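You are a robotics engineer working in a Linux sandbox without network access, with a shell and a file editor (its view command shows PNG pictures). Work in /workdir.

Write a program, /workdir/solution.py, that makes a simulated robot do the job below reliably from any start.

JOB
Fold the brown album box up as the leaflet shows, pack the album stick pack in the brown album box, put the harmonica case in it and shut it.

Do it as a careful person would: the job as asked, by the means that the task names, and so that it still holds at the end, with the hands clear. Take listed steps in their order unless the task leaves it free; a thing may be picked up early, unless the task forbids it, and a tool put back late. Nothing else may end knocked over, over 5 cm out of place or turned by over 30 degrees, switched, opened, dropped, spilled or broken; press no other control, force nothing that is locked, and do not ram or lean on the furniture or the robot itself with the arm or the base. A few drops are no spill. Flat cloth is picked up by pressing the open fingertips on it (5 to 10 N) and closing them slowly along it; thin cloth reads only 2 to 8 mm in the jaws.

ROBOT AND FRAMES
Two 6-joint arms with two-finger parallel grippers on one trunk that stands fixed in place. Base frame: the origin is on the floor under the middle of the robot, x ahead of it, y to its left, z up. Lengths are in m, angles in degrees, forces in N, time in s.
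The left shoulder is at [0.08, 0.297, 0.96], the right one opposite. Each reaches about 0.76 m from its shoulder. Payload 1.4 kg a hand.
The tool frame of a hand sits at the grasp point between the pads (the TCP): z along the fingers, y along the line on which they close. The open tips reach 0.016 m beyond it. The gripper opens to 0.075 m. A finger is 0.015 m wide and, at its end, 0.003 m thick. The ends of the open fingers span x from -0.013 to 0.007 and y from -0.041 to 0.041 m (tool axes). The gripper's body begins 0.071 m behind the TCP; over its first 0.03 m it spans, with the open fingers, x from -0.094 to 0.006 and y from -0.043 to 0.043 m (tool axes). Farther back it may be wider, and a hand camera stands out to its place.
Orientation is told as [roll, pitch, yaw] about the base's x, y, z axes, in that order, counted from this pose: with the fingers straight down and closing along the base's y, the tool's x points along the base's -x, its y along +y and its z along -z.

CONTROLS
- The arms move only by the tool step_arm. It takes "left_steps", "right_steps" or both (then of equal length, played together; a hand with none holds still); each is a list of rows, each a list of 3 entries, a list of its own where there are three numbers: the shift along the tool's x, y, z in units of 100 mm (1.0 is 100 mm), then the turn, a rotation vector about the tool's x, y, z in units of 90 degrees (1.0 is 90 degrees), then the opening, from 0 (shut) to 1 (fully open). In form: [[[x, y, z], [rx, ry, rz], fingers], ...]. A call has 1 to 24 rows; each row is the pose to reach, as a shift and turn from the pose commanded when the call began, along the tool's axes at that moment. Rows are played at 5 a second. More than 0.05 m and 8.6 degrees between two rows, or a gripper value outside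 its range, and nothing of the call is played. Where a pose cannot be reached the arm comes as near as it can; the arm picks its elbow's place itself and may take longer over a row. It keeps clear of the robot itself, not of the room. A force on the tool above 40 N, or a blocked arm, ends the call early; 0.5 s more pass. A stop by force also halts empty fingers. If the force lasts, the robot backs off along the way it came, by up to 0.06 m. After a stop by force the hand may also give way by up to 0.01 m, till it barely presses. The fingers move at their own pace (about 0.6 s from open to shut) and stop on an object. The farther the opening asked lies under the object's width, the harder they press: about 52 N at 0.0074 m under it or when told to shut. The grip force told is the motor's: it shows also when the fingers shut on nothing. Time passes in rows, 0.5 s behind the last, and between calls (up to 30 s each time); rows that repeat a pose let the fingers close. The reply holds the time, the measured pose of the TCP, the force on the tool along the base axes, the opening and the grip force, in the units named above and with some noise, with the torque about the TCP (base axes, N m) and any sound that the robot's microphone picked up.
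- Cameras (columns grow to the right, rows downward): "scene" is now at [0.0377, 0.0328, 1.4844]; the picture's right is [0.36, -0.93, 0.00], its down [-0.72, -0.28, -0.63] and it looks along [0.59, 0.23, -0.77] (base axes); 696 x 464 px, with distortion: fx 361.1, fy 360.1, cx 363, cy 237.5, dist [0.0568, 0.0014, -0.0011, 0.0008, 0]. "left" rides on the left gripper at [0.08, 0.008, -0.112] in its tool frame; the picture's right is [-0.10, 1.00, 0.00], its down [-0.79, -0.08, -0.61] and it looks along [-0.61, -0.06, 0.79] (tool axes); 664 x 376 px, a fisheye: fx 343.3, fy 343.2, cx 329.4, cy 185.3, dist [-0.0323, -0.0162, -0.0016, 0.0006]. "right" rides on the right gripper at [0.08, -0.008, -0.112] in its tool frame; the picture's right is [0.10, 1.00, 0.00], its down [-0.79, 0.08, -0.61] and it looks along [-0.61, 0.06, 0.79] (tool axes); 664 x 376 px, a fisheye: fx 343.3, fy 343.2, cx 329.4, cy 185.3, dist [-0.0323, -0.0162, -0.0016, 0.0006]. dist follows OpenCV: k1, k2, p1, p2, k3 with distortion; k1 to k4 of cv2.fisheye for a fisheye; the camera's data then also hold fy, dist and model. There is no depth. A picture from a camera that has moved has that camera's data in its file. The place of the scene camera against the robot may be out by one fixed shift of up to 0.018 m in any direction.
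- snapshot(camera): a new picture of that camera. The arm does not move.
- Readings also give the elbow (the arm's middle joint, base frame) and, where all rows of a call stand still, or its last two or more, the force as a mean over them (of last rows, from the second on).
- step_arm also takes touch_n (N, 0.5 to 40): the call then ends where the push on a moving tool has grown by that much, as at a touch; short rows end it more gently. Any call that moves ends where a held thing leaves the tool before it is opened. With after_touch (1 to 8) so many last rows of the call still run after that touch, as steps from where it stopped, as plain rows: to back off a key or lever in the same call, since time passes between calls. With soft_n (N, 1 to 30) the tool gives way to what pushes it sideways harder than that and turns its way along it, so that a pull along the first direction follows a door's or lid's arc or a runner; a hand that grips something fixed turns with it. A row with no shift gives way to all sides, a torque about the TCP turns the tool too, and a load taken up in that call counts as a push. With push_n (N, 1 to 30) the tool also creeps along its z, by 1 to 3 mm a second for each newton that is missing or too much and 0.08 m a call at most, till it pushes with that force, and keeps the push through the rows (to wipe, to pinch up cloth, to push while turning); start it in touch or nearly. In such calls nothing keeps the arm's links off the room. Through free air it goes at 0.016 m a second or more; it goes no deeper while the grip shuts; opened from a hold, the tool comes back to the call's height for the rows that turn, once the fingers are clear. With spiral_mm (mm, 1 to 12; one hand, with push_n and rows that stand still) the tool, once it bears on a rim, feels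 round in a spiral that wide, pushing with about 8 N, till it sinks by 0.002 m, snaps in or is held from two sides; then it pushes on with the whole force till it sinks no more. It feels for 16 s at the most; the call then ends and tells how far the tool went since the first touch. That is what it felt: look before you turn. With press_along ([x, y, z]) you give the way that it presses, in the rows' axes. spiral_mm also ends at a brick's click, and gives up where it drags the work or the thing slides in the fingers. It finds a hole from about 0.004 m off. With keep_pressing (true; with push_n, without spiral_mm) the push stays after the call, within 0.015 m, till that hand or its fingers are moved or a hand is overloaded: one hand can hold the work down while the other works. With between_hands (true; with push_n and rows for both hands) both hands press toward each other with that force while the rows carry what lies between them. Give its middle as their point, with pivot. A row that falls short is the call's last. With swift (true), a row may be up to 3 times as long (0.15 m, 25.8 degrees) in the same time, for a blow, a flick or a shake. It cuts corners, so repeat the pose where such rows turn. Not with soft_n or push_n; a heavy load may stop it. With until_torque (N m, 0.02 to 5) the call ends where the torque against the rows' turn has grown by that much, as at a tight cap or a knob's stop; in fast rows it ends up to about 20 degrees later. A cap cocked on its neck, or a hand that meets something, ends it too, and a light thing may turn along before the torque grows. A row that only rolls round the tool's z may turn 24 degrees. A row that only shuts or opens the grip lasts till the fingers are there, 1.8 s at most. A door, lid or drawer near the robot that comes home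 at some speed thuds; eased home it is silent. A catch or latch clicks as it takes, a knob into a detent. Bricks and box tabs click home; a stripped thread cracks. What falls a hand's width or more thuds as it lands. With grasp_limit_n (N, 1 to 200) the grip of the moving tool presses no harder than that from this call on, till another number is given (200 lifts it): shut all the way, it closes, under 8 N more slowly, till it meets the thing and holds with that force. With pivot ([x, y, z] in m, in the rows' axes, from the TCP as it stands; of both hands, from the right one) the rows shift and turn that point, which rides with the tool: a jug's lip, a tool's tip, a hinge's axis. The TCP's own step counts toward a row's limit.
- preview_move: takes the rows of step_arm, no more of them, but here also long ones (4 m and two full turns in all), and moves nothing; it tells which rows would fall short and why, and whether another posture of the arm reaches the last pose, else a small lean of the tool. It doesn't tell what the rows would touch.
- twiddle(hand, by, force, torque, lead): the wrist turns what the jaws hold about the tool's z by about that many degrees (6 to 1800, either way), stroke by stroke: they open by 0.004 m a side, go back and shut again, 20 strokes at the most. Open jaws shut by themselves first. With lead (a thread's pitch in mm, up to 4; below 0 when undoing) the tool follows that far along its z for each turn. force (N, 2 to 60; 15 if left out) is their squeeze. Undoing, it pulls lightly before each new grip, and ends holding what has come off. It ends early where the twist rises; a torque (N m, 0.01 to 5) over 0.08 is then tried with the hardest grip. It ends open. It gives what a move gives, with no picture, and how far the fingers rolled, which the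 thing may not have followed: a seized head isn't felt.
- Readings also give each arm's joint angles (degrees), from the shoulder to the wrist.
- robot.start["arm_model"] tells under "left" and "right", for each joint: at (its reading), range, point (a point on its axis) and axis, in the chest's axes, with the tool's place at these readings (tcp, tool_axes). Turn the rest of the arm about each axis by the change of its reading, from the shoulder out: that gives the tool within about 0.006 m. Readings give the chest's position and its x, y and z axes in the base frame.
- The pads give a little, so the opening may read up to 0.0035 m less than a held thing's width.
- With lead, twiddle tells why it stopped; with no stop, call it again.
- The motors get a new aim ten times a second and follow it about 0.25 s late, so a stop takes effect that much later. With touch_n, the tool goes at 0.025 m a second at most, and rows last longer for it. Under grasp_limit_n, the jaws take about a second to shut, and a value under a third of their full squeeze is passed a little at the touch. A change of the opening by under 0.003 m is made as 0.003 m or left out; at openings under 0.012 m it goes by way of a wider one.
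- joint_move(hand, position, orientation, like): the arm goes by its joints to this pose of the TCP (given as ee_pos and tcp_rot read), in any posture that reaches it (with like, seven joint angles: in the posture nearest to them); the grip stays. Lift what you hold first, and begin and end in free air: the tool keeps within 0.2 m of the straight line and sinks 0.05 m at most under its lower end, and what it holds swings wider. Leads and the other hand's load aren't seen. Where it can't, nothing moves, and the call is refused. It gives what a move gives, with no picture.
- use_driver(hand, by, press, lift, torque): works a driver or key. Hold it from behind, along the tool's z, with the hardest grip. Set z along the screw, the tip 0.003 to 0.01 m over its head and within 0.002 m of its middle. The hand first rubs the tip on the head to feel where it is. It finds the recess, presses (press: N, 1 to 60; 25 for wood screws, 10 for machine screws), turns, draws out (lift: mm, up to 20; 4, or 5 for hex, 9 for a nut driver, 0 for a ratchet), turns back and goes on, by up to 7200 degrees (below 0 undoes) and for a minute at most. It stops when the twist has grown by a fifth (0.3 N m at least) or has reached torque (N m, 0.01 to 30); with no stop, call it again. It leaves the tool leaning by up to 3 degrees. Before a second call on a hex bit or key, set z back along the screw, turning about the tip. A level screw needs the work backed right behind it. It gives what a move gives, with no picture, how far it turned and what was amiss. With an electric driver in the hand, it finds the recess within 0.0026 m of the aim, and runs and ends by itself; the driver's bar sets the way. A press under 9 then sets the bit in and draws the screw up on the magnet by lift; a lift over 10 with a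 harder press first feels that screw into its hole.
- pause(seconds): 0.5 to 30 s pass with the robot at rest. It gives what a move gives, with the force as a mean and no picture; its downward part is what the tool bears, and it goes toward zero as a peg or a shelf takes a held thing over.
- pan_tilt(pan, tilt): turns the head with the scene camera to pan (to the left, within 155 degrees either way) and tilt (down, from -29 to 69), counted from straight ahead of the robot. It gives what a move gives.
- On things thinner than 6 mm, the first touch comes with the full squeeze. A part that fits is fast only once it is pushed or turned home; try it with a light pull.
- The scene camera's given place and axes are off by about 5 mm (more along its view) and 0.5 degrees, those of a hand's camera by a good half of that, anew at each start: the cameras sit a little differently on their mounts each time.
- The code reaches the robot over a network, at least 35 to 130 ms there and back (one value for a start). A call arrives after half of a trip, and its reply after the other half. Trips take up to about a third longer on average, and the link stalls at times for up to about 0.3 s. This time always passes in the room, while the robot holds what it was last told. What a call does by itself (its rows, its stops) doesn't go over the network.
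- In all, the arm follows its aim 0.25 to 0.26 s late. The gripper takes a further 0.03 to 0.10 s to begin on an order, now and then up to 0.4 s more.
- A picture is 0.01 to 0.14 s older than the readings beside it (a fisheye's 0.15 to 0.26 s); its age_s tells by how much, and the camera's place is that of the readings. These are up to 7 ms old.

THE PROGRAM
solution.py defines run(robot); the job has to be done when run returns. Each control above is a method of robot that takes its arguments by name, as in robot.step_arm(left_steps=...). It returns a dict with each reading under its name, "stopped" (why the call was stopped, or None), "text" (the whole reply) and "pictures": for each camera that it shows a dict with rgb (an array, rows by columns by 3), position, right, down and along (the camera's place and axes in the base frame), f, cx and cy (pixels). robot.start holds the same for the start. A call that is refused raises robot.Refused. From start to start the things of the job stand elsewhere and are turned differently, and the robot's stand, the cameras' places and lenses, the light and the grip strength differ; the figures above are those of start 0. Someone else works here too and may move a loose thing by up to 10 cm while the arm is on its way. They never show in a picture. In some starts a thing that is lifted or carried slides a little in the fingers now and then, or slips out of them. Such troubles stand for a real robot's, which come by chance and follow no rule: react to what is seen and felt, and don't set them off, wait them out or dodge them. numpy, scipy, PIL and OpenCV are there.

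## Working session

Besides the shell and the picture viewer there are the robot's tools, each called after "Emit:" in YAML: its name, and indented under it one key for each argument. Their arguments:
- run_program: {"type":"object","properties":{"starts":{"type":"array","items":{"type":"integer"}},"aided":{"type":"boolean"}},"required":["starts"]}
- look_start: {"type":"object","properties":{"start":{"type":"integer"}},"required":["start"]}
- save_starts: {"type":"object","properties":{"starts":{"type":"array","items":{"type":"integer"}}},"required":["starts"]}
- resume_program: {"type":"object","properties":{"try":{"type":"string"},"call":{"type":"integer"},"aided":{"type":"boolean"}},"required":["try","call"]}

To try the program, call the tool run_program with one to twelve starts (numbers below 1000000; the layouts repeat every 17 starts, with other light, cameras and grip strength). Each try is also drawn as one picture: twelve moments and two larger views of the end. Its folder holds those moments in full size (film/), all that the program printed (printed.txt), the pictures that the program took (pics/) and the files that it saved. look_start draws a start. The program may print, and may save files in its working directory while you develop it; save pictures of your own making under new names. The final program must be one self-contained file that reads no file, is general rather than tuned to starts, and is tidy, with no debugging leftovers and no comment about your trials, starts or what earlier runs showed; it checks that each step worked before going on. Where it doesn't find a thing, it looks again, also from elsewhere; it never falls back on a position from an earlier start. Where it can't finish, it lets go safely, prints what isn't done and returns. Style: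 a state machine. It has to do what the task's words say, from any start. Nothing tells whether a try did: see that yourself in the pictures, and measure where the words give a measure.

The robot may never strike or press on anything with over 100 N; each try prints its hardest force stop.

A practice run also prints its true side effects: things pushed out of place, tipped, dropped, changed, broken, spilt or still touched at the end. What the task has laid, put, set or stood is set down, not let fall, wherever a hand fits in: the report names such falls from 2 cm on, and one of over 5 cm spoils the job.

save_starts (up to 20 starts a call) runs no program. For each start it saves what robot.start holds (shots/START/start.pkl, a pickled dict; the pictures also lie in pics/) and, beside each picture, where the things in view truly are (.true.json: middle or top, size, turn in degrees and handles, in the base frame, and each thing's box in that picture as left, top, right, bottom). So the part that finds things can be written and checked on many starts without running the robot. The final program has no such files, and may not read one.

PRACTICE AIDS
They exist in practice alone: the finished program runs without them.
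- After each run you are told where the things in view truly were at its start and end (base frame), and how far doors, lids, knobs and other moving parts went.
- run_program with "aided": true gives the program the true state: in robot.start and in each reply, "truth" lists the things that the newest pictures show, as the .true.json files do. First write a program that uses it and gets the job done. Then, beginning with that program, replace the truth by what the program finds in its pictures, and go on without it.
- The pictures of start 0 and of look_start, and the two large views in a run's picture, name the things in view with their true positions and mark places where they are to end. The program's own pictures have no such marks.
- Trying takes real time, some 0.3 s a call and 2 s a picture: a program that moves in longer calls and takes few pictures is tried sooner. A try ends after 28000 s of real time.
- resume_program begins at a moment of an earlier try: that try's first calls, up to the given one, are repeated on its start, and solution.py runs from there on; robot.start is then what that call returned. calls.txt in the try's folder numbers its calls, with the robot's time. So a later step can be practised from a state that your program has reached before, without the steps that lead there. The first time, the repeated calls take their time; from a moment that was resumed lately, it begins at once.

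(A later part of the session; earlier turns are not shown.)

View /workdir/start0/pics/000_scene.png

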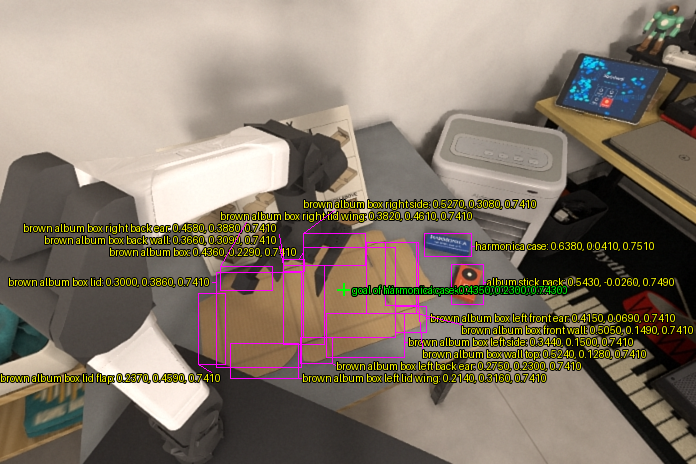

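```bash
cd /workdir/runs; for r in 033 034 035; do echo "######## $r"; awk '/^def sweep/,/^def scoop2|^CUR = /' ${r}_start13/solution.py | head -70 | tail -n +18 | cut -c1-260 | md5sum; tail -22 ${r}_start13/solution.py | cut -c1-260 | grep -v BLOB; W=250 N=60 ../dev/fl $r | cut -c1-150; done
```

```text
######## 033
30df274f7c1e69564c775fb7116c9c3f  -
    CUR['grip'] = mk(*o); sweep(R, mk(*o), L, w)
    h = L.here(); L.glide(h.but(width=0.04, push=0 * EZ), dwell=3); L.glide(h.but(width=0.04, push=0 * EZ, at=h.at + EZ * 0.08)); mirror(rig, True); R.glide(Pose([0.3, -0.15, 0.92], ori(30), 0.075), speed=0.15)
def run(robot):
    R.command = R.read(); L.command = L.read(); R.opening = 0; mirror(rig, True)
    grip = Straddle(b.frames(), 'front', 0, -1, 25); CUR.update(rig=rig, arm=R, crease='front', grip=grip); rep('start')
    here = grip.measure(R.here().at); grip.origin = grip.origin + grip.out * (here[0] + 3.2) / 1000
    h = L.here(); L.glide(h.but(width=0.04, push=0 * EZ), dwell=3); L.glide(h.but(width=0.04, push=0 * EZ, at=h.at + EZ * 0.07)); rep('left off')
    P(inbox(b, L.here().at), inbox(b, R.here().at), L.here().R.T @ b.frames()[0][0])
    Rb = b.frames()[0][0]; RL = Rb @ rot(EY * 12) @ np.array([EY, EX, -EZ]).T
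    top = W(b, 78, -78, 52)
    L.glide(Pose(top + EZ * 0.05, RL, 0), Pose(top + EZ * 0.008, RL, 0)); rep('over'); rig.view('left')
    last = None
    for f in (4, 10, 16, 22):
        nxt = Pose(top, RL, 0, push=-EZ * f); L.glide(nxt, start=last, dwell=2, speed=0.03); last = nxt; rep('press %d %s' % (f, inbox(b, L.here().at)))
    r = R.here().but(push=0 * EZ)
    for gap in (9.5, 12.5, 16, 25):
        R.glide(r.but(width=gap / 1000), dwell=4); rep('gap %.0f' % gap)
    L.glide(Pose(top, RL, 0), Pose(top + EZ * 0.06, RL, 0), start=last); rep('left off')
    R.glide(grip.pose((-6, 12), 0, 0, 40), grip.pose((-6, 130), 0, 0, 40)); rep('up'); mirror(rig, True)
    save(rig, 'front')
292 start B[-8.  7.] A[0. 7.] th -0 w 9 g 39 front=90 inner=111 feL=90 sL=88 wR=1 sR=90 top=69 (372,203,z1,t0)
  TEXT 294 left hand out of reach, approached as far as the arm can: row 3 (row 3: the arm would meet the other arm; short by 0.006 m and 0.0 degrees)
294 left off B[-7.  7.] A[2. 7.] th -0 w 9 g 38 front=90 inner=111 feL=90 sL=88 wR=1 sR=90 top=69 (372,202,z0,t0)
[96.9 28.5 65.9] [ -1.  -78.   10.4] [[-0.   1.  -0.2]
 [ 1.   0.   0. ]
 [ 0.  -0.2 -1. ]]
  TEXT 295 left hand out of reach, approached as far as the arm can: row 1 (row 1: the arm would meet the other arm; short by 0.015 m and 4.0 degrees)
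295 over B[-7.  7.] A[2. 7.] th -0 w 9 g 38 front=90 inner=111 feL=90 sL=88 wR=1 sR=90 top=69 (372,202,z0,t0)
297 press 4 [ 79.2 -68.6  50.9] B[-5.  7.] A[3. 6.] th -0 w 9 g 39 front=90 inner=111 feL=90 sL=88 feR=90 wR=1 sR=90 top=69 (373,201,z0,t0)
298 press 10 [ 80.3 -69.9  49.7] B[-4.  7.] A[5. 6.] th -0 w 9 g 38 front=90 inner=111 feL=90 sL=88 feR=90 wR=1 sR=90 top=69 (374,201,z0,t0)
299 press 16 [ 79.9 -69.8  48.8] B[-4.  7.] A[5. 6.] th -0 w 9 g 38 front=90 inner=111 feL=90 sL=88 feR=90 wR=1 sR=90 top=69 (374,201,z1,t0)
300 press 22 [ 79.7 -69.5  47.9] B[-4.  7.] A[5. 7.] th -0 w 9 g 38 front=90 inner=111 feL=90 sL=88 feR=90 wR=1 sR=90 top=69 (374,201,z1,t0)
  TEXT 301 heard: click, click
301 gap 10 B[-7.  6.] A[3. 6.] th -1 w 10 g 2 front=90 inner=95 feL=90 sL=89 feR=90 wR=1 sR=90 top=85 (373,200,z1,t0)
302 gap 12 B[-6.  6.] A[6. 6.] th -0 w 13 g 0 front=90 inner=95 feL=90 sL=89 feR=90 wR=1 sR=90 top=86 (373,200,z1,t0)
303 gap 16 B[-6.  6.] A[10.  6.] th -0 w 16 g 1 front=90 inner=94 feL=90 sL=89 feR=90 wR=1 sR=90 top=86 (373,200,z1,t0)
304 gap 25 B[-4.  6.] A[21.  6.] th 1 w 25 g 0 front=90 inner=94 feL=90 sL=89 feR=90 wR=1 sR=90 top=86 (374,200,z1,t0)
  TEXT 305 left hand out of reach, approached as far as the arm can: row 8 (row 8: the arm would meet the other arm; short by 0.009 m and 0.0 degrees)
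305 left off B[-4.  6.] A[21.  7.] th 1 w 25 g 0 front=90 inner=94 feL=90 sL=89 feR=90 wR=1 sR=90 top=86 (374,200,z0,t0)
  TEXT 306 right hand out of reach, approached as far as the arm can: row 8 (row 8: the arm would meet the other arm; short by 0.016 m and 0.0 degrees
306 up B[-13.  74.] A[26. 76.] th 2 w 40 g 0 front=89 inner=94 feL=90 sL=89 feR=90 wR=1 sR=90 top=86 (374,201,z0,t0)
CHECKPOINT front 306 front=89 inner=94 feL=90 sL=89 feR=90 wR=1 sR=90 top=86 (374,201,z0,t0)
######## 034
30df274f7c1e69564c775fb7116c9c3f  -
        R.jump(mk(*o).pose((170, 170), 0, -30, 0))
        room, w = wall_grip(b, -30); P('wall', room, w); w = Wall(b.frames(), *w)
        L.jump(w.pose(0, 45, 80)); seize(L, w)
    CUR['grip'] = mk(*o); sweep(R, mk(*o), L, w)
    h = L.here(); L.glide(h.but(width=0.04, push=0 * EZ), dwell=3); L.glide(h.but(width=0.04, push=0 * EZ, at=h.at + EZ * 0.08)); mirror(rig, True); R.glide(Pose([0.3, -0.15, 0.92], ori(30), 0.075), speed=0.15)
def run(robot):
    R.command = R.read(); L.command = L.read(); R.opening = 0; mirror(rig, True)
    grip = Straddle(b.frames(), 'front', 0, -1, 25); CUR.update(rig=rig, arm=R, crease='front', grip=grip); rep('start')
    here = grip.measure(R.here().at); grip.origin = grip.origin + grip.out * (here[0] + 3.2) / 1000
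    def done():
        R.glide(r.but(width=0.02), dwell=3); rep('open'); T = things(rig.reply['truth'])
        return T['wall top']['now'] + T['inner wall']['now'] > 175 and T['wall top']['now'] > 80
    r = R.here().but(push=0 * EZ)
    for gaps, push in (((9.5, 12.5), 0), ((6, 9, 12), 0), ((7.5, 10.5), 10)):
        r = R.here().but(push=-EZ * push)
        R.glide(r.but(width=0.009, aim=0), dwell=5); rep('pinch')
        for gap in gaps:
            R.glide(r.but(width=gap / 1000), dwell=4); rep('gap %.1f %.1f' % (gap, R.width * 1e3))
        if done(): break
    R.glide(grip.pose((-6, 12), 0, 0, 40), grip.pose((-6, 130), 0, 0, 40)); rep('up'); mirror(rig, True)
292 start B[-8.  7.] A[0. 7.] th -0 w 9 g 39 front=90 inner=111 feL=90 sL=88 feR=90 wR=1 sR=90 top=69 (372,203,z1,t0)
293 pinch B[-9.  7.] A[-0.  7.] th -1 w 9 g 38 front=90 inner=111 feL=90 sL=88 feR=90 wR=1 sR=90 top=69 (372,203,z1,t0)
294 gap 9.5 10.6 B[-10.   7.] A[0. 6.] th -1 w 11 g 7 front=90 inner=109 feL=90 sL=88 feR=90 wR=1 sR=90 top=70 (373,202,z1,t0)
295 gap 12.5 13.4 B[-10.   6.] A[3. 6.] th -1 w 13 g 0 front=90 inner=108 feL=90 sL=88 feR=90 wR=1 sR=90 top=70 (373,202,z1,t0)
296 open B[-11.   6.] A[9. 6.] th -1 w 20 g 1 front=90 inner=108 feL=90 sL=88 feR=90 wR=1 sR=90 top=70 (373,202,z1,t0)
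297 pinch B[-8.  7.] A[1. 6.] th -1 w 8 g 60 front=90 inner=110 feL=90 sL=88 feR=90 wR=1 sR=90 top=71 (373,202,z1,t0)
298 gap 6.0 8.6 B[-8.  7.] A[1. 6.] th -1 w 9 g 26 front=90 inner=109 feL=90 sL=88 feR=90 wR=1 sR=90 top=71 (373,202,z0,t0)
299 gap 9.0 9.0 B[-7.  7.] A[2. 6.] th -1 w 9 g 23 front=90 inner=110 feL=90 sL=88 feR=90 wR=1 sR=90 top=71 (373,200,z1,t0)
300 gap 12.0 12.2 B[-8.  7.] A[4. 6.] th -1 w 12 g 1 front=90 inner=106 feL=90 sL=88 feR=90 wR=1 sR=90 top=73 (373,200,z1,t0)
301 open B[-10.   6.] A[10.  6.] th -0 w 20 g 1 front=90 inner=104 feL=90 sL=88 feR=90 wR=1 sR=90 top=75 (373,201,z1,t0)
302 pinch B[-6.  5.] A[2. 5.] th -1 w 8 g 60 front=90 inner=103 feL=90 sL=89 feR=90 wR=1 sR=90 top=78 (373,200,z1,t0)
303 gap 7.5 9.0 B[-6.  5.] A[3. 5.] th -1 w 9 g 16 front=90 inner=102 feL=90 sL=89 feR=90 wR=1 sR=90 top=78 (373,200,z1,t0)
304 gap 10.5 10.2 B[-6.  5.] A[4. 5.] th -1 w 10 g 2 front=90 inner=102 feL=90 sL=89 feR=90 wR=1 sR=90 top=79 (373,199,z0,t0)
305 open B[-3.  5.] A[17.  5.] th -0 w 20 g 0 front=90 inner=101 feL=90 sL=89 feR=90 wR=1 sR=90 top=79 (373,199,z1,t0)
306 up B[-13. 125.] A[ 27. 126.] th 2 w 40 g 0 front=90 inner=100 feL=90 sL=89 feR=90 wR=1 sR=90 top=79 (373,200,z0,t0)
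######## 035
30df274f7c1e69564c775fb7116c9c3f  -
    b = rig.belief; L, R = rig.arms['left'], rig.arms['right']; CUR.update(rig=rig, arm=R, crease='front', grip=None)
    mk = lambda f, l, al: Straddle(b.frames(), 'front', al, f, l)
    room, o = max((min(min(joint_room('right', q.tcp, q.R) for q in (mk(f, l, 0).pose(p, 0, t, 20) for p, t in (((75, 100), -35), ((-10, 160), -20), ((0, 80), -15), ((-20, 50), -20), ((0, 25), 0)))), 25) - abs(l) / 2, (f, l, 0)) for f in (1, -1) for l in range
    if part == 0:
        park(rig, 'left')
        for tilt, roll in ((0, 0), (0, 60), (10, -50)):
            q = mk(*o).pose((60, 130), 0, tilt, 75); R.jump(q.but(R=q.R @ rot(EZ * roll * 0.5))); rig.call('pause', seconds=0.5); look(rig, 'right', True)
        R.jump(mk(*o).pose((170, 170), 0, -30, 0))
        room, w = wall_grip(b, -30); P('wall', room, w); w = Wall(b.frames(), *w)
        L.jump(w.pose(0, 45, 80)); seize(L, w)
    CUR['grip'] = mk(*o); sweep(R, mk(*o), L, w)
    h = L.here(); L.glide(h.but(width=0.04, push=0 * EZ), dwell=3); L.glide(h.but(width=0.04, push=0 * EZ, at=h.at + EZ * 0.08)); mirror(rig, True); R.glide(Pose([0.3, -0.15, 0.92], ori(30), 0.075), speed=0.15)
def run(robot):
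    h = R.here(); R.glide(h.but(at=h.at + [0, -0.12, 0.05]), speed=0.15); park(rig, 'right')
    h = L.here(); L.glide(h.but(at=h.at + [0, 0, 0.08], width=0.075), speed=0.15)
    fold(rig, 'left', 'wing R', -15, 93)
    save(rig, 'wingR')
    fold(rig, 'left', 'flap', 35, 88)
    save(rig, 'flap')
    park(rig, 'left'); rig.view('scene'); P(tstate(rig.reply))
  TEXT 307 right hand out of reach, approached as far as the arm can: row 1 (row 1: the arm would meet the other arm; short by 0.027 m and 1.0 degrees
```

```bash
cd /workdir/runs; for r in 029 030 031 032; do echo "######## $r"; awk '/^def run/,0' ${r}_start13/solution.py | cut -c1-260 | grep -v BLOB; W=250 N=60 ../dev/fl $r | cut -c1-150; done
```

```text
######## 029
def run(robot):
    front(rig)
    save(rig, 'front')
    park(rig, 'left'); rig.view('scene'); P(tstate(rig.reply))
front 12.5 (-1, 25, 0)
wall 20.0 (1, 28, -1, 15)
242   seized  w 75 g 0 feL=85 sL=82 feR=91 sR=90 (372,200,z1,t0)
243   nose up B[140. 189.] A[205. 152.] th -30 w 75 g 0 feL=85 sL=82 feR=91 sR=90 (368,209,z43,t30)
244   behind B[ 79. 103.] A[ 79. 103.] th -35 w 0 g 46 feL=85 sL=82 feR=91 sR=90 (368,209,z42,t30)
245    lead -8 B[ 53. 130.] A[ 53. 130.] th -34 w 0 g 46 front=7 inner=3 feL=85 sL=82 feR=91 sR=90 top=3 (368,209,z42,t30)
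246    lead -12 B[ 20. 154.] A[ 20. 154.] th -29 w 0 g 46 front=24 inner=8 feL=85 sL=82 feR=91 sR=91 top=9 (368,212,z43,t30)
247    lead -12 B[ -3. 162.] A[ -3. 162.] th -18 w 0 g 46 front=42 inner=6 feL=85 sL=82 feR=91 sR=91 top=8 (367,212,z43,t30)
249   level B[11. 79.] A[11. 79.] th -19 w 0 g 46 front=73 inner=6 feL=86 sL=82 feR=91 wR=1 sR=90 top=6 (369,206,z1,t0)
249   slope 65 force 1.5 B[11. 79.] A[11. 79.] th -19 w 0 g 46 front=73 inner=6 feL=86 sL=82 feR=91 wR=1 sR=90 top=6 (369,206,z1,t0)
250   slope 71 force 1.5 B[ 7. 80.] A[ 7. 80.] th -15 w 0 g 46 front=78 inner=5 feL=87 sL=81 feR=91 wR=1 sR=90 top=6 (369,206,z1,t0)
251   slope 92 force 2.7 B[-6. 84.] A[-6. 84.] th -15 w 0 g 46 front=86 inner=5 feL=89 sL=81 feR=91 wR=1 sR=90 top=6 (369,206,z1,t0)
252   slope 101 force 1.7 B[-11.  83.] A[-11.  83.] th -15 w 0 g 46 front=91 inner=5 feL=91 sL=81 feR=91 wR=1 sR=90 top=7 (369,206,z1,t0)
253   slope 108 force 2.9 B[-15.  82.] A[-15.  82.] th -15 w 0 g 46 front=91 inner=8 feL=91 sL=81 feR=93 wR=1 sR=90 top=11 (369,206,z1,t0)
254   slope 115 force 4.1 B[-19.  80.] A[-19.  80.] th -16 w 0 g 46 front=91 inner=11 feL=94 sL=81 feR=101 wR=1 sR=90 top=14 (369,206,z1,t0)
255   slope 126 force 5.3 B[-25.  78.] A[-25.  78.] th -16 w 0 g 46 front=91 inner=12 feL=96 sL=81 feR=109 wR=1 sR=90 top=24 (369,206,z1,t0)
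256   slope 131 force 4.3 B[-27.  76.] A[-27.  76.] th -17 w 0 g 46 front=91 inner=12 feL=96 sL=81 feR=109 wR=1 sR=90 top=28 (369,206,z1,t0)
257   slope 150 force 5.5 B[-35.  68.] A[-35.  68.] th -17 w 0 g 46 front=91 inner=12 feL=98 sL=81 feR=110 wR=1 sR=90 top=48 (369,206,z0,t0)
258   slope 168 force 4.5 B[-47.  60.] A[-7. 47.] th -19 w 43 g 1 front=91 inner=18 feL=99 sL=84 feR=109 wR=1 sR=90 top=60 (369,206,z0,t0)
259   slope 173 force 3.5 B[-46.  56.] A[-6. 42.] th -19 w 43 g 1 front=91 inner=17 feL=99 sL=85 feR=104 wR=1 sR=90 top=66 (369,206,z0,t0)
260   slope 185 force 4.7 B[-46.  48.] A[-6. 34.] th -19 w 43 g 2 front=90 inner=17 feL=97 sL=88 feR=96 wR=1 sR=90 top=80 (369,206,z0,t0)
261   slope 196 force 3.7 B[-41.  42.] A[-1. 29.] th -17 w 43 g 1 front=90 inner=17 feL=93 sL=89 feR=96 wR=1 sR=90 top=90 (369,206,z0,t0)
262   slope 203 force 2.7 B[-37.  39.] A[-0. 30.] th -14 w 38 g 2 front=87 inner=22 feL=89 sL=89 feR=92 wR=1 sR=90 top=92 (369,206,z0,t0)
263   slope 207 force 3.9 B[-36.  38.] A[-1. 31.] th -11 w 36 g 3 front=87 inner=26 feL=89 sL=89 feR=92 wR=1 sR=91 top=93 (369,206,z0,t0)
264   slope 213 force 5.1 B[-33.  36.] A[-1. 31.] th -9 w 33 g 4 front=87 inner=30 feL=89 sL=89 feR=90 wR=1 sR=90 top=93 (369,205,z0,t0)
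  STOP 265 step_arm stopped in row 1 (right hand): the held thing left the tool; the commanded pose is now the measured one
265   slope 218 force 6.3 B[-34.  33.] A[-4. 28.] th -8 w 30 g 3 front=89 inner=36 feL=90 sL=90 feR=90 wR=1 sR=91 top=96 (370,206,z1,t0)
  STOP 266 step_arm stopped in row 2 (right hand): the held thing left the tool; the commanded pose is now the measured one
266   slope 221 force 7.5 B[-31.  34.] A[-1. 30.] th -7 w 30 g 4 front=88 inner=36 feL=90 sL=90 feR=90 wR=1 sR=91 top=96 (371,204,z1,t0)
  STOP 267 step_arm stopped in row 3 (right hand): the held thing left the tool; the commanded pose is now the measured one
267   slope 227 force 8.7 B[-27.  33.] A[ 1. 31.] th -6 w 28 g 4 front=88 inner=39 feL=90 sL=90 feR=90 wR=1 sR=91 top=97 (372,201,z1,t0)
  STOP 268 step_arm stopped in row 3 (right hand): the held thing left the tool; the commanded pose is now the measured one
268   slope 236 force 9.0 B[-22.  33.] A[ 3. 32.] th -4 w 25 g 5 front=88 inner=42 feL=90 sL=90 feR=90 wR=1 sR=91 top=97 (373,199,z1,t0)
  STOP 269 step_arm stopped in row 2 (right hand): the held thing left the tool; the commanded pose is now the measured one
269   slope 241 force 9.0 B[-20.  33.] A[ 2. 32.] th -2 w 23 g 4 front=90 inner=48 feL=90 sL=90 feR=90 wR=1 sR=91 top=96 (374,198,z1,t0)
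  STOP 270 step_arm stopped in row 2 (right hand): the held thing left the tool; the commanded pose is now the measured one
270   slope 267 force 9.0 B[-12.  32.] A[ 5. 31.] th -1 w 17 g 6 front=90 inner=60 feL=90 sL=90 feR=90 wR=1 sR=91 top=97 (374,198,z1,t0)
271   squeezed B[-10.  33.] A[ 4. 33.] th -1 w 14 g 49 front=89 inner=72 feL=90 sL=89 feR=90 wR=1 sR=91 top=90 (375,198,z2,t1)
272   opened B[-24.  32.] A[16. 32.] th -1 w 40 g 0 front=87 inner=54 feL=89 sL=89 feR=90 wR=1 sR=91 top=85 (375,202,z1,t0)
######## 030
def run(robot):
    front(rig)
    save(rig, 'front')
    park(rig, 'left'); rig.view('scene'); P(tstate(rig.reply))
front 12.5 (-1, 25, 0)
wall 20.0 (1, 28, -1, 15)
242   seized  w 75 g 0 feL=85 sL=82 feR=91 sR=90 (368,199,z1,t0)
243   nose up B[141. 188.] A[206. 150.] th -30 w 75 g 0 feL=85 sL=82 feR=91 sR=90 (366,209,z44,t29)
244   behind B[ 79. 103.] A[ 79. 103.] th -35 w 0 g 46 feL=85 sL=82 feR=91 sR=90 (366,209,z44,t30)
245    lead -8 B[ 53. 128.] A[ 53. 128.] th -34 w 0 g 46 front=6 inner=2 feL=85 sL=82 feR=91 sR=90 top=3 (366,210,z44,t30)
246    lead -11 B[ 20. 154.] A[ 20. 154.] th -29 w 0 g 46 front=24 inner=8 feL=85 sL=82 feR=91 sR=91 top=9 (366,213,z45,t29)
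247    lead -12 B[ -3. 163.] A[ -3. 163.] th -18 w 0 g 46 front=41 inner=7 feL=85 sL=82 feR=91 sR=91 top=8 (366,214,z45,t29)
249   level B[13. 79.] A[13. 79.] th -19 w 0 g 46 front=73 inner=5 feL=86 sL=82 feR=91 wR=1 sR=90 top=6 (367,205,z0,t0)
249   slope 60 force 1.5 B[13. 79.] A[13. 79.] th -19 w 0 g 46 front=73 inner=5 feL=86 sL=82 feR=91 wR=1 sR=90 top=6 (367,205,z0,t0)
250   slope 73 force 2.0 B[ 6. 82.] A[ 6. 82.] th -15 w 0 g 46 front=80 inner=5 feL=87 sL=81 feR=91 wR=1 sR=90 top=6 (367,205,z2,t1)
251   slope 87 force 2.0 B[-3. 83.] A[-3. 83.] th -15 w 0 g 46 front=85 inner=5 feL=89 sL=81 feR=91 wR=1 sR=90 top=6 (367,205,z1,t0)
252   slope 100 force 2.0 B[-11.  83.] A[-11.  83.] th -15 w 0 g 46 front=91 inner=5 feL=91 sL=81 feR=91 wR=1 sR=90 top=6 (367,205,z0,t0)
253   slope 103 force 2.0 B[-13.  83.] A[-13.  83.] th -14 w 0 g 46 front=91 inner=6 feL=91 sL=81 feR=91 wR=1 sR=90 top=8 (367,205,z0,t0)
254   slope 111 force 3.5 B[-17.  81.] A[-17.  81.] th -14 w 0 g 46 front=91 inner=10 feL=92 sL=81 feR=94 wR=1 sR=90 top=12 (367,205,z0,t0)
255   slope 122 force 5.0 B[-23.  79.] A[-23.  79.] th -14 w 0 g 46 front=91 inner=12 feL=95 sL=81 feR=104 wR=1 sR=90 top=21 (367,205,z0,t0)
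256   slope 139 force 4.3 B[-33.  74.] A[-17.  70.] th -15 w 17 g 0 front=91 inner=13 feL=96 sL=81 feR=109 wR=1 sR=90 top=34 (367,205,z0,t0)
257   slope 157 force 3.6 B[-43.  67.] A[-4. 56.] th -15 w 40 g 0 front=91 inner=14 feL=99 sL=82 feR=111 wR=1 sR=90 top=51 (367,205,z0,t0)
258   slope 165 force 2.9 B[-45.  62.] A[16. 51.] th -11 w 62 g 0 front=91 inner=15 feL=99 sL=83 feR=111 wR=1 sR=90 top=59 (367,205,z0,t0)
259   slope 174 force 4.4 B[-47.  56.] A[14. 47.] th -8 w 62 g 0 front=91 inner=26 feL=99 sL=84 feR=108 wR=1 sR=90 top=60 (367,205,z0,t0)
260   slope 180 force 3.7 B[-47.  52.] A[15. 46.] th -5 w 62 g 0 front=91 inner=28 feL=99 sL=85 feR=104 wR=1 sR=90 top=64 (367,205,z0,t0)
261   slope 183 force 5.2 B[-45.  50.] A[16. 45.] th -4 w 62 g 0 front=90 inner=30 feL=97 sL=85 feR=97 wR=1 sR=90 top=65 (367,205,z0,t0)
262   slope 183 force 6.7 B[-44.  50.] A[18. 47.] th -3 w 62 g 0 front=88 inner=30 feL=94 sL=86 feR=96 wR=1 sR=89 top=68 (367,205,z0,t0)
263   slope 183 force 8.2 B[-43.  50.] A[19. 46.] th -3 w 62 g 0 front=88 inner=30 feL=94 sL=86 feR=96 wR=1 sR=89 top=68 (367,205,z0,t0)
264   slope 183 force 9.0 B[-43.  49.] A[19. 47.] th -3 w 62 g 0 front=87 inner=30 feL=94 sL=86 feR=96 wR=1 sR=89 top=69 (367,205,z0,t0)
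265   slope 183 force 9.0 B[-43.  49.] A[19. 47.] th -3 w 62 g 0 front=87 inner=30 feL=94 sL=86 feR=96 wR=1 sR=89 top=69 (367,205,z0,t0)
266   slope 183 force 9.0 B[-42.  50.] A[20. 47.] th -3 w 62 g 0 front=87 inner=29 feL=94 sL=86 feR=96 wR=1 sR=89 top=69 (367,205,z0,t0)
267   slope 182 force 9.0 B[-42.  50.] A[20. 47.] th -3 w 62 g 0 front=87 inner=29 feL=94 sL=86 feR=96 wR=1 sR=89 top=70 (367,205,z0,t0)
268   slope 183 force 9.0 B[-42.  50.] A[20. 47.] th -3 w 62 g 0 front=87 inner=29 feL=94 sL=86 feR=96 wR=1 sR=89 top=70 (367,205,z0,t0)
269   slope 183 force 9.0 B[-42.  49.] A[20. 47.] th -3 w 62 g 0 front=87 inner=29 feL=94 sL=86 feR=96 wR=1 sR=89 top=70 (367,205,z0,t0)
270   slope 184 force 9.0 B[-41.  49.] A[21. 47.] th -2 w 62 g 0 front=86 inner=29 feL=92 sL=86 feR=96 wR=1 sR=89 top=72 (367,205,z0,t0)
271   slope 184 force 9.0 B[-41.  49.] A[21. 47.] th -2 w 62 g 0 front=86 inner=29 feL=92 sL=86 feR=96 wR=1 sR=89 top=72 (367,205,z0,t0)
272   slope 184 force 9.0 B[-41.  49.] A[21. 47.] th -2 w 62 g 0 front=86 inner=29 feL=92 sL=86 feR=96 wR=1 sR=89 top=72 (367,205,z0,t0)
273   slope 184 force 9.0 B[-41.  49.] A[21. 47.] th -2 w 62 g 0 front=86 inner=29 feL=92 sL=86 feR=96 wR=1 sR=89 top=72 (367,205,z0,t0)
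274   slope 184 force 9.0 B[-41.  49.] A[21. 47.] th -2 w 62 g 0 front=86 inner=28 feL=92 sL=86 feR=96 wR=1 sR=89 top=72 (367,205,z0,t0)
275   slope 184 force 9.0 B[-41.  49.] A[21. 47.] th -2 w 62 g 0 front=86 inner=28 feL=92 sL=86 feR=96 wR=1 sR=89 top=72 (367,205,z0,t0)
276   slope 184 force 9.0 B[-41.  49.] A[21. 47.] th -2 w 62 g 0 front=85 inner=28 feL=92 sL=86 feR=96 wR=1 sR=89 top=72 (367,205,z0,t0)
277   slope 184 force 9.0 B[-41.  49.] A[21. 47.] th -2 w 62 g 0 front=85 inner=28 feL=92 sL=86 feR=96 wR=1 sR=89 top=72 (368,205,z0,t0)
278   slope 184 force 9.0 B[-41.  49.] A[21. 47.] th -2 w 62 g 0 front=85 inner=28 feL=91 sL=86 feR=96 wR=1 sR=89 top=73 (368,205,z0,t0)
CHECKPOINT hooked 279 front=85 inner=28 feL=91 sL=86 feR=96 wR=1 sR=89 top=73 (368,205,z0,t0)
280   squeezed B[-16.  44.] A[-6. 44.] th -0 w 9 g 61 front=90 inner=60 feL=91 sL=90 feR=92 wR=1 sR=90 top=97 (368,205,z0,t0)
time: 481.8
left_ee_pos: [0.4395, 0.2738, 0.7862]
left_tcp_rot: [3.0, -16.5, -62.8]
left_contact_force: [-1.2, 2.5, 14.0]
left_mean force: [-1.45, 2.35, 13.7]
left_wrist_torque: [-0.32, -0.36, -0.13]
left_gripper_width: 0.0022
left_grip_force: 60.0
left_joint angles: [3.9, 31.3, 0.0, 110.4, 27.0, 77.5, -57.2]
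left_elbow: [0.2171, 0.289, 1.1859]
right_ee_pos: [0.4057, 0.1426, 0.8052]
right_tcp_rot: [2.2, -26.7, 24.4]
right_contact_force: [-2.0, -2.0, 12.5]
right_mean force: [-2.46, -2.31, 13.26]
right_wrist_torque: [0.02, 0.04, -0.07]
right_gripper_width: 0.0093
right_grip_force: 60.6
right_joint angles: [53.2, 60.3, 0.0, 54.9, 40.1, 100.5, 25.9]
right_elbow: [0.209, -0.1001, 1.0909]
######## 031
def run(robot):
    R.command = R.read(); L.command = L.read(); mirror(rig, True)
    grip = Straddle(b.frames(), 'front', 0, -1, 25); CUR.update(rig=rig, arm=R, crease='front', grip=grip); rep('start')
    here = grip.measure(R.here().at); grip.origin = grip.origin + grip.out * (here[0] + 3.5) / 1000
    R.glide(grip.pose((-3.5, 32), 0, 0, 14, squeeze=14), dwell=4); rep('squeeze')
    for gap, h in ((26, 20), (26, 10), (20, 8)):
        R.glide(grip.pose((3 - gap / 2, 30), 0, 0, gap), grip.pose((3 - gap / 2, h), 0, 0, gap, press=3), dwell=2, speed=0.03); rep('down')
        R.glide(grip.pose((-3.2, h), 0, 0, 9, squeeze=9, press=3), dwell=5, speed=0.03); rep('squeeze')
    P(rig.reply['text'])
    R.glide(grip.pose((-6, 12), 0, 0, 40), dwell=3); rep('opened')
    R.glide(grip.pose((-6, 130), 0, 0, 40)); rep('up'); rig.view('right'); rig.view('left')
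    h = L.here(); L.glide(h.but(width=0.04, push=0 * EZ), dwell=3); L.glide(h.but(width=0.04, push=0 * EZ, at=h.at + EZ * 0.08)); mirror(rig, True); R.glide(Pose([0.3, -0.15, 0.92], ori(30), 0.075), speed=0.15)
    save(rig, 'front')
    park(rig, 'left'); rig.view('scene'); P(tstate(rig.reply))
270 start B[-16.  35.] A[ 1. 35.] th -1 w 17 g 6 front=90 inner=60 feL=90 sL=90 feR=90 wR=1 sR=91 top=97 (374,198,z1,t0)
271 squeeze B[-14.  37.] A[ 0. 37.] th -2 w 15 g 60 front=90 inner=70 feL=90 sL=89 feR=90 wR=1 sR=91 top=91 (374,199,z2,t1)
272 down B[-25.  35.] A[ 1. 34.] th -2 w 26 g 0 front=88 inner=53 feL=90 sL=89 feR=90 wR=1 sR=91 top=90 (374,200,z1,t0)
273 squeeze B[-17.  34.] A[-2. 33.] th -2 w 15 g 56 front=90 inner=73 feL=90 sL=89 feR=90 wR=1 sR=91 top=88 (374,201,z1,t0)
274 down B[-26.  11.] A[-0. 10.] th -1 w 26 g 1 front=89 inner=63 feL=90 sL=90 feR=90 wR=1 sR=91 top=96 (374,200,z1,t0)
275 squeeze B[-10.  11.] A[-1. 11.] th -1 w 9 g 38 front=90 inner=110 feL=90 sL=88 feR=90 wR=1 sR=91 top=70 (373,201,z0,t0)
276 down B[-14.   6.] A[6. 6.] th 1 w 20 g 0 front=90 inner=109 feL=90 sL=88 feR=90 wR=1 sR=91 top=70 (373,201,z1,t0)
277 squeeze B[-10.   7.] A[-2.  7.] th -1 w 8 g 60 front=90 inner=112 feL=90 sL=88 feR=90 wR=1 sR=91 top=69 (374,201,z1,t0)
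time: 488.2
left_ee_pos: [0.4448, 0.2706, 0.7914]
left_tcp_rot: [4.3, -17.3, -62.8]
left_contact_force: [-0.7, 0.6, 0.4]
left_mean force: [-0.23, 0.41, -0.51]
left_wrist_torque: [-0.05, -0.01, 0.06]
left_gripper_width: 0.0019
left_grip_force: 60.0
left_joint angles: [4.4, 30.5, 0.0, 110.5, 26.1, 77.7, -56.3]
left_elbow: [0.213, 0.288, 1.188]
right_ee_pos: [0.3993, 0.1312, 0.7655]
right_tcp_rot: [1.3, -24.1, 25.7]
right_contact_force: [2.3, 5.6, 2.9]
right_mean force: [0.92, 2.31, 2.31]
right_wrist_torque: [-0.35, 0.45, -0.26]
right_gripper_width: 0.0083
right_grip_force: 60.1
right_joint angles: [52.8, 62.7, 0.0, 59.1, 36.0, 99.5, 24.9]
right_elbow: [0.2139, -0.0969, 1.081]
right joints allow a turn about the tool's z of: [90.0, -140.0]
chest position: [0.0001, -0.0001, 0.96]
chest axes: [[1.0, 0.0, 0.0001], [0.0, 1.0, 0.0], [-0.0001, 0.0, 1.0]]
head pan, tilt: [7.3, 57.4]
stops so far: 2, the hardest at 40 N
278 opened B[-29.  11.] A[11. 11.] th -1 w 40 g 0 front=88 inner=83 feL=89 sL=88 feR=90 wR=1 sR=91 top=70 (374,200,z1,t0)
279 up B[-25. 130.] A[ 14. 130.] th -0 w 40 g 0 front=52 inner=61 feL=85 sL=86 feR=90 wR=1 sR=90 top=54 (374,194,z3,t2)
CHECKPOINT front 284 front=52 inner=61 feL=85 sL=86 feR=90 wR=1 sR=84 top=54 (374,194,z0,t0)
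front=52 inner=61 feL=85 sL=86 wR=1 top=54 (374,194,z0,t0)
######## 032
def run(robot):
    R.command = R.read(); L.command = L.read(); mirror(rig, True)
    grip = Straddle(b.frames(), 'front', 0, -1, 25); CUR.update(rig=rig, arm=R, crease='front', grip=grip); rep('start')
    here = grip.measure(R.here().at); grip.origin = grip.origin + grip.out * (here[0] + 3.5 + 2.3) / 1000
    for lim, push in ((10, 18), (14, 24), (7, 15)):
        h = 19; gap = 26
        R.glide(grip.pose((3 - gap / 2, 30), 0, 0, gap), grip.pose((3 - gap / 2, h), 0, 0, gap, press=2), dwell=2, speed=0.03, grasp_limit_n=200); rep('down')
        last = grip.pose((-3.2, h), 0, 0, 9, squeeze=9, press=2)
        R.glide(last, dwell=5, speed=0.03); rep('squeeze')
        R.glide(last, dwell=3, grasp_limit_n=lim); rep('light')
        for k in (0.4, 0.6, 0.8, 1.0, 1.0):
            nxt = grip.pose((-3.2, h - 8 * k), 0, 0, 9, squeeze=9, press=push * k)
            R.glide(nxt, start=last, dwell=1); last = nxt; rep('push %.0f' % (push * k))
        R.glide(grip.pose((-3.2, h - 8), 0, 0, 9, squeeze=9, press=2), start=last)
        R.glide(grip.pose((-8, 14), 0, 0, 26), dwell=3, grasp_limit_n=200); rep('opened')
        T = things(rig.reply['truth'])
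        if T['wall top']['now'] + T['inner wall']['now'] > 172: break
    R.glide(grip.pose((-6, 12), 0, 0, 40), dwell=3); rep('opened')
    R.glide(grip.pose((-6, 130), 0, 0, 40)); rep('up')
    h = L.here(); L.glide(h.but(width=0.04, push=0 * EZ), dwell=3); L.glide(h.but(width=0.04, push=0 * EZ, at=h.at + EZ * 0.08)); mirror(rig, True); R.glide(Pose([0.3, -0.15, 0.92], ori(30), 0.075), speed=0.15)
    save(rig, 'front')
270 start B[-16.  35.] A[ 1. 35.] th -1 w 17 g 6 front=90 inner=60 feL=90 sL=90 wR=1 sR=91 top=97 (374,198,z1,t0)
271 down B[-29.  35.] A[-4. 34.] th -2 w 26 g 0 front=88 inner=46 feL=90 sL=90 wR=1 sR=90 top=95 (372,202,z1,t0)
272 squeeze B[-20.  34.] A[-5. 34.] th -2 w 15 g 43 front=89 inner=68 feL=90 sL=89 wR=1 sR=91 top=92 (373,202,z1,t0)
273 light B[-20.  34.] A[-5. 34.] th -2 w 16 g 13 front=89 inner=67 feL=90 sL=90 wR=1 sR=91 top=94 (373,202,z1,t0)
274 push 7 B[-21.  34.] A[-5. 33.] th -2 w 16 g 13 front=89 inner=67 feL=90 sL=90 wR=1 sR=91 top=94 (373,202,z1,t0)
275 push 11 B[-21.  33.] A[-5. 32.] th -2 w 16 g 13 front=89 inner=67 feL=90 sL=90 wR=1 sR=91 top=94 (373,202,z1,t0)
276 push 14 B[-21.  33.] A[-6. 32.] th -2 w 16 g 14 front=89 inner=67 feL=90 sL=90 wR=1 sR=91 top=94 (373,202,z1,t0)
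277 push 18 B[-21.  32.] A[-5. 31.] th -2 w 16 g 13 front=89 inner=67 feL=90 sL=90 wR=1 sR=91 top=94 (373,202,z1,t0)
278 push 18 B[-21.  32.] A[-5. 31.] th -2 w 16 g 13 front=89 inner=67 feL=90 sL=90 wR=1 sR=91 top=94 (373,202,z1,t0)
280 opened B[-28.  33.] A[-3. 32.] th -2 w 26 g 0 front=88 inner=58 feL=90 sL=89 wR=1 sR=91 top=88 (373,202,z1,t0)
281 down B[-29.  27.] A[-4. 26.] th -2 w 26 g 0 front=88 inner=58 feL=90 sL=89 wR=1 sR=90 top=93 (373,202,z0,t0)
282 squeeze B[-17.  28.] A[-5. 27.] th -3 w 12 g 58 front=90 inner=98 feL=90 sL=88 wR=1 sR=90 top=73 (373,202,z1,t0)
283 light B[-17.  28.] A[-5. 27.] th -3 w 12 g 15 front=89 inner=98 feL=90 sL=88 wR=1 sR=90 top=73 (373,202,z0,t0)
284 push 10 B[-18.  27.] A[-5. 27.] th -3 w 12 g 14 front=89 inner=99 feL=90 sL=88 wR=1 sR=91 top=73 (373,202,z1,t0)
285 push 14 B[-18.  26.] A[-6. 26.] th -3 w 12 g 14 front=89 inner=99 feL=90 sL=88 wR=1 sR=91 top=73 (373,202,z1,t0)
286 push 19 B[-18.  24.] A[-5. 24.] th -3 w 12 g 14 front=89 inner=99 feL=90 sL=88 wR=1 sR=91 top=73 (373,202,z1,t0)
  STOP 287 step_arm stopped in row 2 (right hand): the arm was blocked; the commanded pose is now the measured one
287 push 24 B[-20.  31.] A[-7. 30.] th -3 w 12 g 14 front=89 inner=99 feL=90 sL=88 wR=1 sR=91 top=73 (373,202,z0,t0)
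  STOP 288 step_arm stopped in row 5 (right hand): the arm was blocked; the commanded pose is now the measured one
288 push 24 B[-20.  30.] A[-7. 29.] th -3 w 12 g 14 front=89 inner=100 feL=90 sL=88 wR=1 sR=91 top=73 (373,202,z0,t0)
290 opened B[-29.   7.] A[-3.  7.] th -0 w 27 g 1 front=88 inner=87 feL=90 sL=88 wR=1 sR=90 top=77 (373,202,z0,t0)
291 down B[-28.   6.] A[-3.  6.] th -0 w 26 g 1 front=88 inner=84 feL=89 sL=88 wR=1 sR=90 top=78 (373,201,z1,t0)
292 squeeze B[-14.   7.] A[-6.  7.] th -0 w 9 g 38 front=90 inner=111 feL=90 sL=88 wR=1 sR=90 top=69 (372,203,z1,t0)
293 light B[-14.   7.] A[-5.  7.] th -1 w 9 g 38 front=90 inner=111 feL=90 sL=88 wR=1 sR=90 top=69 (372,202,z1,t0)
294 push 6 B[-14.   6.] A[-6.  6.] th -1 w 9 g 39 front=90 inner=111 feL=90 sL=88 wR=1 sR=90 top=69 (372,202,z1,t0)
295 push 9 B[-14.   5.] A[-6.  5.] th -1 w 9 g 38 front=90 inner=111 feL=90 sL=88 wR=1 sR=90 top=69 (372,202,z1,t0)
296 push 12 B[-15.   5.] A[-6.  5.] th -1 w 9 g 38 front=90 inner=111 feL=90 sL=88 wR=1 sR=90 top=69 (372,202,z1,t0)
297 push 15 B[-15.   4.] A[-6.  4.] th -1 w 9 g 38 front=90 inner=111 feL=90 sL=88 wR=1 sR=90 top=69 (372,202,z1,t0)
298 push 15 B[-15.   5.] A[-6.  4.] th -1 w 9 g 38 front=90 inner=111 feL=90 sL=88 wR=1 sR=90 top=69 (372,202,z1,t0)
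300 opened B[-26.  12.] A[-0. 11.] th -1 w 26 g 1 front=88 inner=95 feL=90 sL=88 wR=1 sR=92 top=70 (373,202,z3,t1)
301 opened B[-32.   9.] A[7. 8.] th -1 w 40 g 0 front=88 inner=86 feL=89 sL=88 wR=1 sR=90 top=69 (373,202,z1,t0)
302 up B[-25. 113.] A[ 14. 113.] th 1 w 40 g 0 front=52 inner=62 feL=85 sL=86 wR=1 sR=90 top=54 (373,199,z2,t1)
CHECKPOINT front 305 front=52 inner=62 feL=85 sL=86 wR=1 sR=85 top=54 (373,199,z0,t0)
```

```bash
cd /workdir/runs; awk '/^def sweep/,/^CUR = /' 029_start13/solution.py | sed -n 26,50p | cut -c1-220; W=220 N=70 ../dev/fl 043 | cut -c1-130; W=220 N=70 ../dev/fl 044 | cut -c1-130; W=220 N=30 ../dev/fl 037 | cut -c1-130;  cat 044_start13/printed.txt | tail -5
```

```text
    force, before = 1.5, 0
    for _ in range(30):
        place = grip.measure(arm.here(tip((0, 0), 0, arm.width * 1000).point).at)
        slope = np.arctan2(place[1] - 49, place[0] + (3 if place[1] > 49 else 6.5)) / RAD % 360 + 4
        rep('  slope %.0f force %.1f' % (slope, force))
        if slope > 250:
            break
        force = np.clip(force + (1.2 if slope - before < 9 else -1), 1.5, 9)
        before, l = slope, min(slope + 20, 268)
        place = polar(6.5, min(l, 180)) + (0, 49) + polar(30, l) + polar(3, l - 90)
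        push = dict(inward=force * sin(l - 10), press=-force * cos(l - 10))
        tilt = np.interp(l, (90, 180, 200, 255), (-15, -18, -18, 0))
        pose = tip(place, tilt, **push) if l < 165 else astride(place, tilt, **push)
        arm.glide(pose, start=last, speed=0.04)
        last = pose
    arm.glide(grip.pose((-3.2, 22), 0, 0, 9.5, squeeze=9.5, press=2), dwell=5, start=last); rep('  squeezed')
    arm.glide(grip.pose((-3.2, 22), 0, 0, 40), dwell=3); rep('  opened')
    arm.glide(grip.pose((-3.2, 130), 0, 0, 40))

CUR = {}
holder [-4.8 55.9]
417 down tip [236.  -2.] felt [-1.5 -1.8] inner=94 wL=94 flap=50 wR=98 (489,51,z0,t0)
418 touch tip [198.  -2.] felt [-1.2 -0.6] inner=94 wL=94 flap=54 wR=98 (489,51,z0,t0)
419 lid 30 tip [171.  84.] felt [-1.8 -0.9] inner=94 wL=94 flap=50 wR=98 (489,51,z1,t0)
420 lid 60 tip [ 99. 149.] felt [-1.5  0.2] inner=94 wL=94 flap=49 wR=98 (489,51,z2,t1)
421 lid 90 tip [ 12. 139.] felt [-0.8 -0.5] inner=94 wL=94 flap=49 wR=98 (489,51,z1,t0)
422 lid 120 tip [-19.  93.] felt [-0.6 -1.9] inner=94 wL=94 flap=49 wR=98 (489,51,z0,t0)
423 lid 135 tip [-12.  73.] felt [-1.3 -2.8] inner=94 wL=94 flap=49 wR=98 (489,51,z0,t0)
424 holder off tip [-12.  73.] felt [-1.3 -3. ] inner=94 wL=94 flap=49 wR=98 (489,50,z0,t0)
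425 lid 143 tip [-18.  66.] felt [-1.1 -3.3] inner=94 wL=94 flap=49 wR=98 (489,50,z0,t0)
426 lid 150 tip [-18.  61.] felt [-1.3 -4.5] inner=94 wL=94 flap=49 wR=98 (489,50,z0,t0)
427 lid 155 tip [-20.  55.] felt [-1.  -4.8] inner=94 wL=94 flap=49 wR=98 (489,50,z0,t0)
428 lid 155 tip [-20.  54.] felt [-0.6 -4.5] inner=94 wL=94 flap=49 wR=98 (489,50,z0,t0)
CHECKPOINT ajar 430 front=89 inner=94 wL=94 sL=91 flap=49 wR=98 sR=90 top=86 (489,50,z0,t0)
432 flap 55 tip [-20.  54.] felt [-0.8 -4.4] inner=94 wL=94 flap=54 wR=98 (489,51,z0,t0)
     [  9.1 100.6] -1.4079458036285792 [-0.9  1.3 -1.3] [-6.4  3.1 -3.1]
433 flap 65 tip [-21.  54.] felt [-0.7 -3.1] inner=94 wL=94 flap=67 wR=98 (489,51,z0,t0)
     [ 2.7 92.2] -1.6747039801812509 [-1.3  1.5 -0.4] [-6.5  3.8 -2.9]
434 flap 75 tip [-21.  53.] felt [-0.6 -2.1] inner=94 wL=94 flap=73 wR=98 (489,51,z0,t0)
     [-0.9 90. ] -2.5870345756442745 [-1.8  2.1  0. ] [-6.3  4.5 -2.6]
435 flap 85 tip [-18.  53.] felt [-1.6 -2.7] inner=94 wL=94 flap=81 wR=98 (489,51,z0,t0)
     [-6.6 87.3] -2.8938549483387113 [-2.2  2.3  0.8] [-6.   4.4 -2.4]
436 flap 95 tip [-18.  54.] felt [-2.6 -2.9] inner=94 wL=94 flap=90 wR=98 (488,51,z0,t0)
     [-12.4  88. ] -3.3893239207551047 [-2.2  2.3  0.8] [-5.3  4.2 -2.4]
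437 flap 103 tip [-17.  54.] felt [-3. -3.] inner=94 wL=94 flap=89 wR=98 (487,54,z0,t0)
     [-17.7  87.9] -3.0498604937639278 [-1.7  1.9  0.6] [-3.4  3.9 -2.3]
438 flap 108 tip [-18.  54.] felt [-3.2 -3.2] inner=94 wL=94 flap=89 wR=98 (487,54,z0,t0)
     [-18.1  88. ] -3.5888454474058324 [-1.5  2.   0.4] [-1.9  3.6 -2.1]
439 down 4 tip [-17.  50.] felt [-4.1 -4.1] inner=94 wL=94 flap=84 wR=98 (487,54,z0,t0)
     [-19.7  83.7] -2.6210255896092853
440 down 8 tip [-18.  47.] felt [-4.5 -4.1] inner=94 wL=94 flap=82 wR=98 (487,54,z0,t0)
     [-15.5  71.3] -2.767141408853848
441 down 11 tip [-19.  46.] felt [-5.5 -5.5] inner=94 wL=94 flap=83 wR=98 (487,54,z0,t0)
     [-9.4 61.4] -3.2985584686377103
443 off tip [-16.  39.] felt [-0.8 -4.5] inner=94 wL=94 flap=47 wR=97 (486,55,z0,t0)
CHECKPOINT tucked 443 front=89 inner=94 wL=94 sL=91 flap=47 wR=97 sR=90 top=86 (486,55,z0,t0)
445 lid 174 tip [-19.  36.] felt [-1.1 -7.1] inner=94 wL=94 flap=37 wR=97 (486,55,z0,t0)
446 lid 180 tip [-20.  35.] felt [ -2.2 -10.8] inner=94 wL=94 flap=35 wR=97 (486,55,z0,t0)
447 lid 180 tip [-21.  35.] felt [ -1.8 -15.4] inner=94 wL=94 flap=31 wR=97 (486,55,z0,t0)
448 off tip [-13. 128.] felt [-0.7 -1. ] inner=94 wL=94 flap=39 wR=97 (487,52,z0,t0)
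450 later tip [-14. 130.] felt [-0.8 -1.2] inner=94 wL=94 flap=39 wR=97 (487,52,z0,t0)
432 flap 60 tip [-21.  54.] felt [-0.8 -3.8] inner=94 wL=94 flap=58 wR=98 (489,51,z0,t0)
     [ 7.  98.4] -2.0
433 flap 80 tip [-22.  54.] felt [-1.4 -2.9] inner=94 wL=94 flap=82 wR=98 (489,51,z0,t0)
     [-4.6 88.4] -3.0
434 flap 100 tip [-20.  54.] felt [-1.3 -1.3] inner=94 wL=94 flap=94 wR=98 (489,52,z0,t0)
     [-18.1  85. ] -3.3
435 down 0 tip [-18.  54.] felt [-3.  -2.4] inner=94 wL=94 flap=94 wR=98 (487,54,z0,t0)
     [-21.5  89.9] -4.0
436 down 4 tip [-17.  52.] felt [-4.4 -4.1] inner=94 wL=94 flap=100 wR=98 (487,54,z0,t0)
     [-21.   78.2] -4.4
437 down 8 tip [-18.  49.] felt [-4.7 -3.8] inner=94 wL=94 flap=106 wR=98 (487,54,z0,t0)
     [-22.6  67.4] -3.9
438 down 11 tip [-18.  45.] felt [-5.4 -4.6] inner=94 wL=94 flap=108 wR=98 (487,54,z0,t0)
     [-24.7  56.4] -3.4
440 off tip [-18.  41.] felt [-1.5 -6.5] inner=94 wL=94 flap=92 wR=97 (487,54,z0,t0)
CHECKPOINT tucked 440 front=89 inner=94 wL=94 sL=91 flap=92 wR=97 sR=90 top=86 (487,54,z0,t0)
442 lid 174 tip [-19.  31.] felt [-1.2 -6.9] inner=94 wL=94 flap=85 wR=97 (487,55,z0,t0)
443 lid 180 tip [-20.  31.] felt [ -1.6 -10. ] inner=94 wL=94 flap=85 wR=97 (487,55,z0,t0)
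444 lid 180 tip [-21.  31.] felt [ -1.6 -15. ] inner=94 wL=94 flap=85 wR=97 (487,55,z0,t0)
445 off tip [-15. 129.] felt [-0.1  0.2] inner=94 wL=94 flap=85 wR=97 (486,55,z0,t0)
447 later tip [-15. 131.] felt [-0.3 -0.3] inner=94 wL=94 flap=85 wR=97 (486,55,z0,t0)
album stick pack (11.5, 'right', 0, 0, 35)
[0.547, 0.004, 0.749] 61.0
grip 0.0499 1.1
felt [-0.2  0.1  0.6]
set 0.049 [-42.4   1.2  11.5]
now (array([-39.8,  -1.6,  12. ]), np.float64(90.8270061831146))
harmonica case (11.0, 'left', 0, 180, 40)
[0.652, 0.072, 0.751] -22.0
grip 0.0467 0.1
felt [ 0.4 -0.2  0.5]
set 0.0352 [37.8  7.4 18.4]
now (array([37.2, -0.6, 14. ]), np.float64(-90.1729938168854))
haul 14.0 0 10
hauled [470.  60.  22.] front=89 inner=94 feL=90 sL=90 feR=90 sR=90 top=86 (468,65,z0,t0)
CHECKPOINT packed 337 wR=1 (468,65,z0,t0)
wing R room 9 -1
341   over B[-1. 10.] A[48. -9.] th -21 w 53 g 0 wR=1 (468,65,z0,t0)
342   down B[-3.  0.] A[ 46. -19.] th -21 w 53 g 0 wR=1 (468,65,z0,t0)
343   touch B[-4. -1.] A[ 36. -17.] th -22 w 43 g 0 wR=1 (468,65,z0,t0)
  STOP 344 step_arm stopped in row 8 (left hand): the held thing left the tool; the commanded pose is now the 
  STOP 345 step_arm stopped in row 1 (left hand): the held thing left the tool; the commanded pose is now the 
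346   scooped 37 B[10. 17.] A[19. 13.] th -23 w 9 g 4 wR=41 (464,64,z1,t0)
  STOP 347 step_arm stopped in row 2 (left hand): the held thing left the tool; the commanded pose is now the 
348   scooped 74 B[ 4. 25.] A[ 8. 24.] th -17 w 4 g 9 wR=61 (460,66,z3,t1)
349   scooped 110 B[-16.  22.] A[-11.  24.] th 19 w 5 g 11 wR=96 (458,66,z0,t0)
350 stroke 0 B[-21.  61.] A[35. 60.] th -0 w 56 g 0 wR=48 (458,64,z0,t0)
355   ironed d 42 goal 165 gap 14 th 28 B[-41.  -1.] A[-30.   5.] th 28 w 12 g 0 wR=102 (452,56,z1,t0)
356   kept B[-41.  -1.] A[-30.   5.] th 28 w 12 g 0 wR=103 (452,56,z1,t0)
357 stroke 1 B[-41.  61.] A[34. 60.] th -0 w 75 g 0 wR=59 (452,55,z0,t0)
  TEXT 358 left hand OOR: row 4 (row 4: joint 6 at its end (1 is at the shoulder); short by 0.008 m and 1.0 degrees)
```

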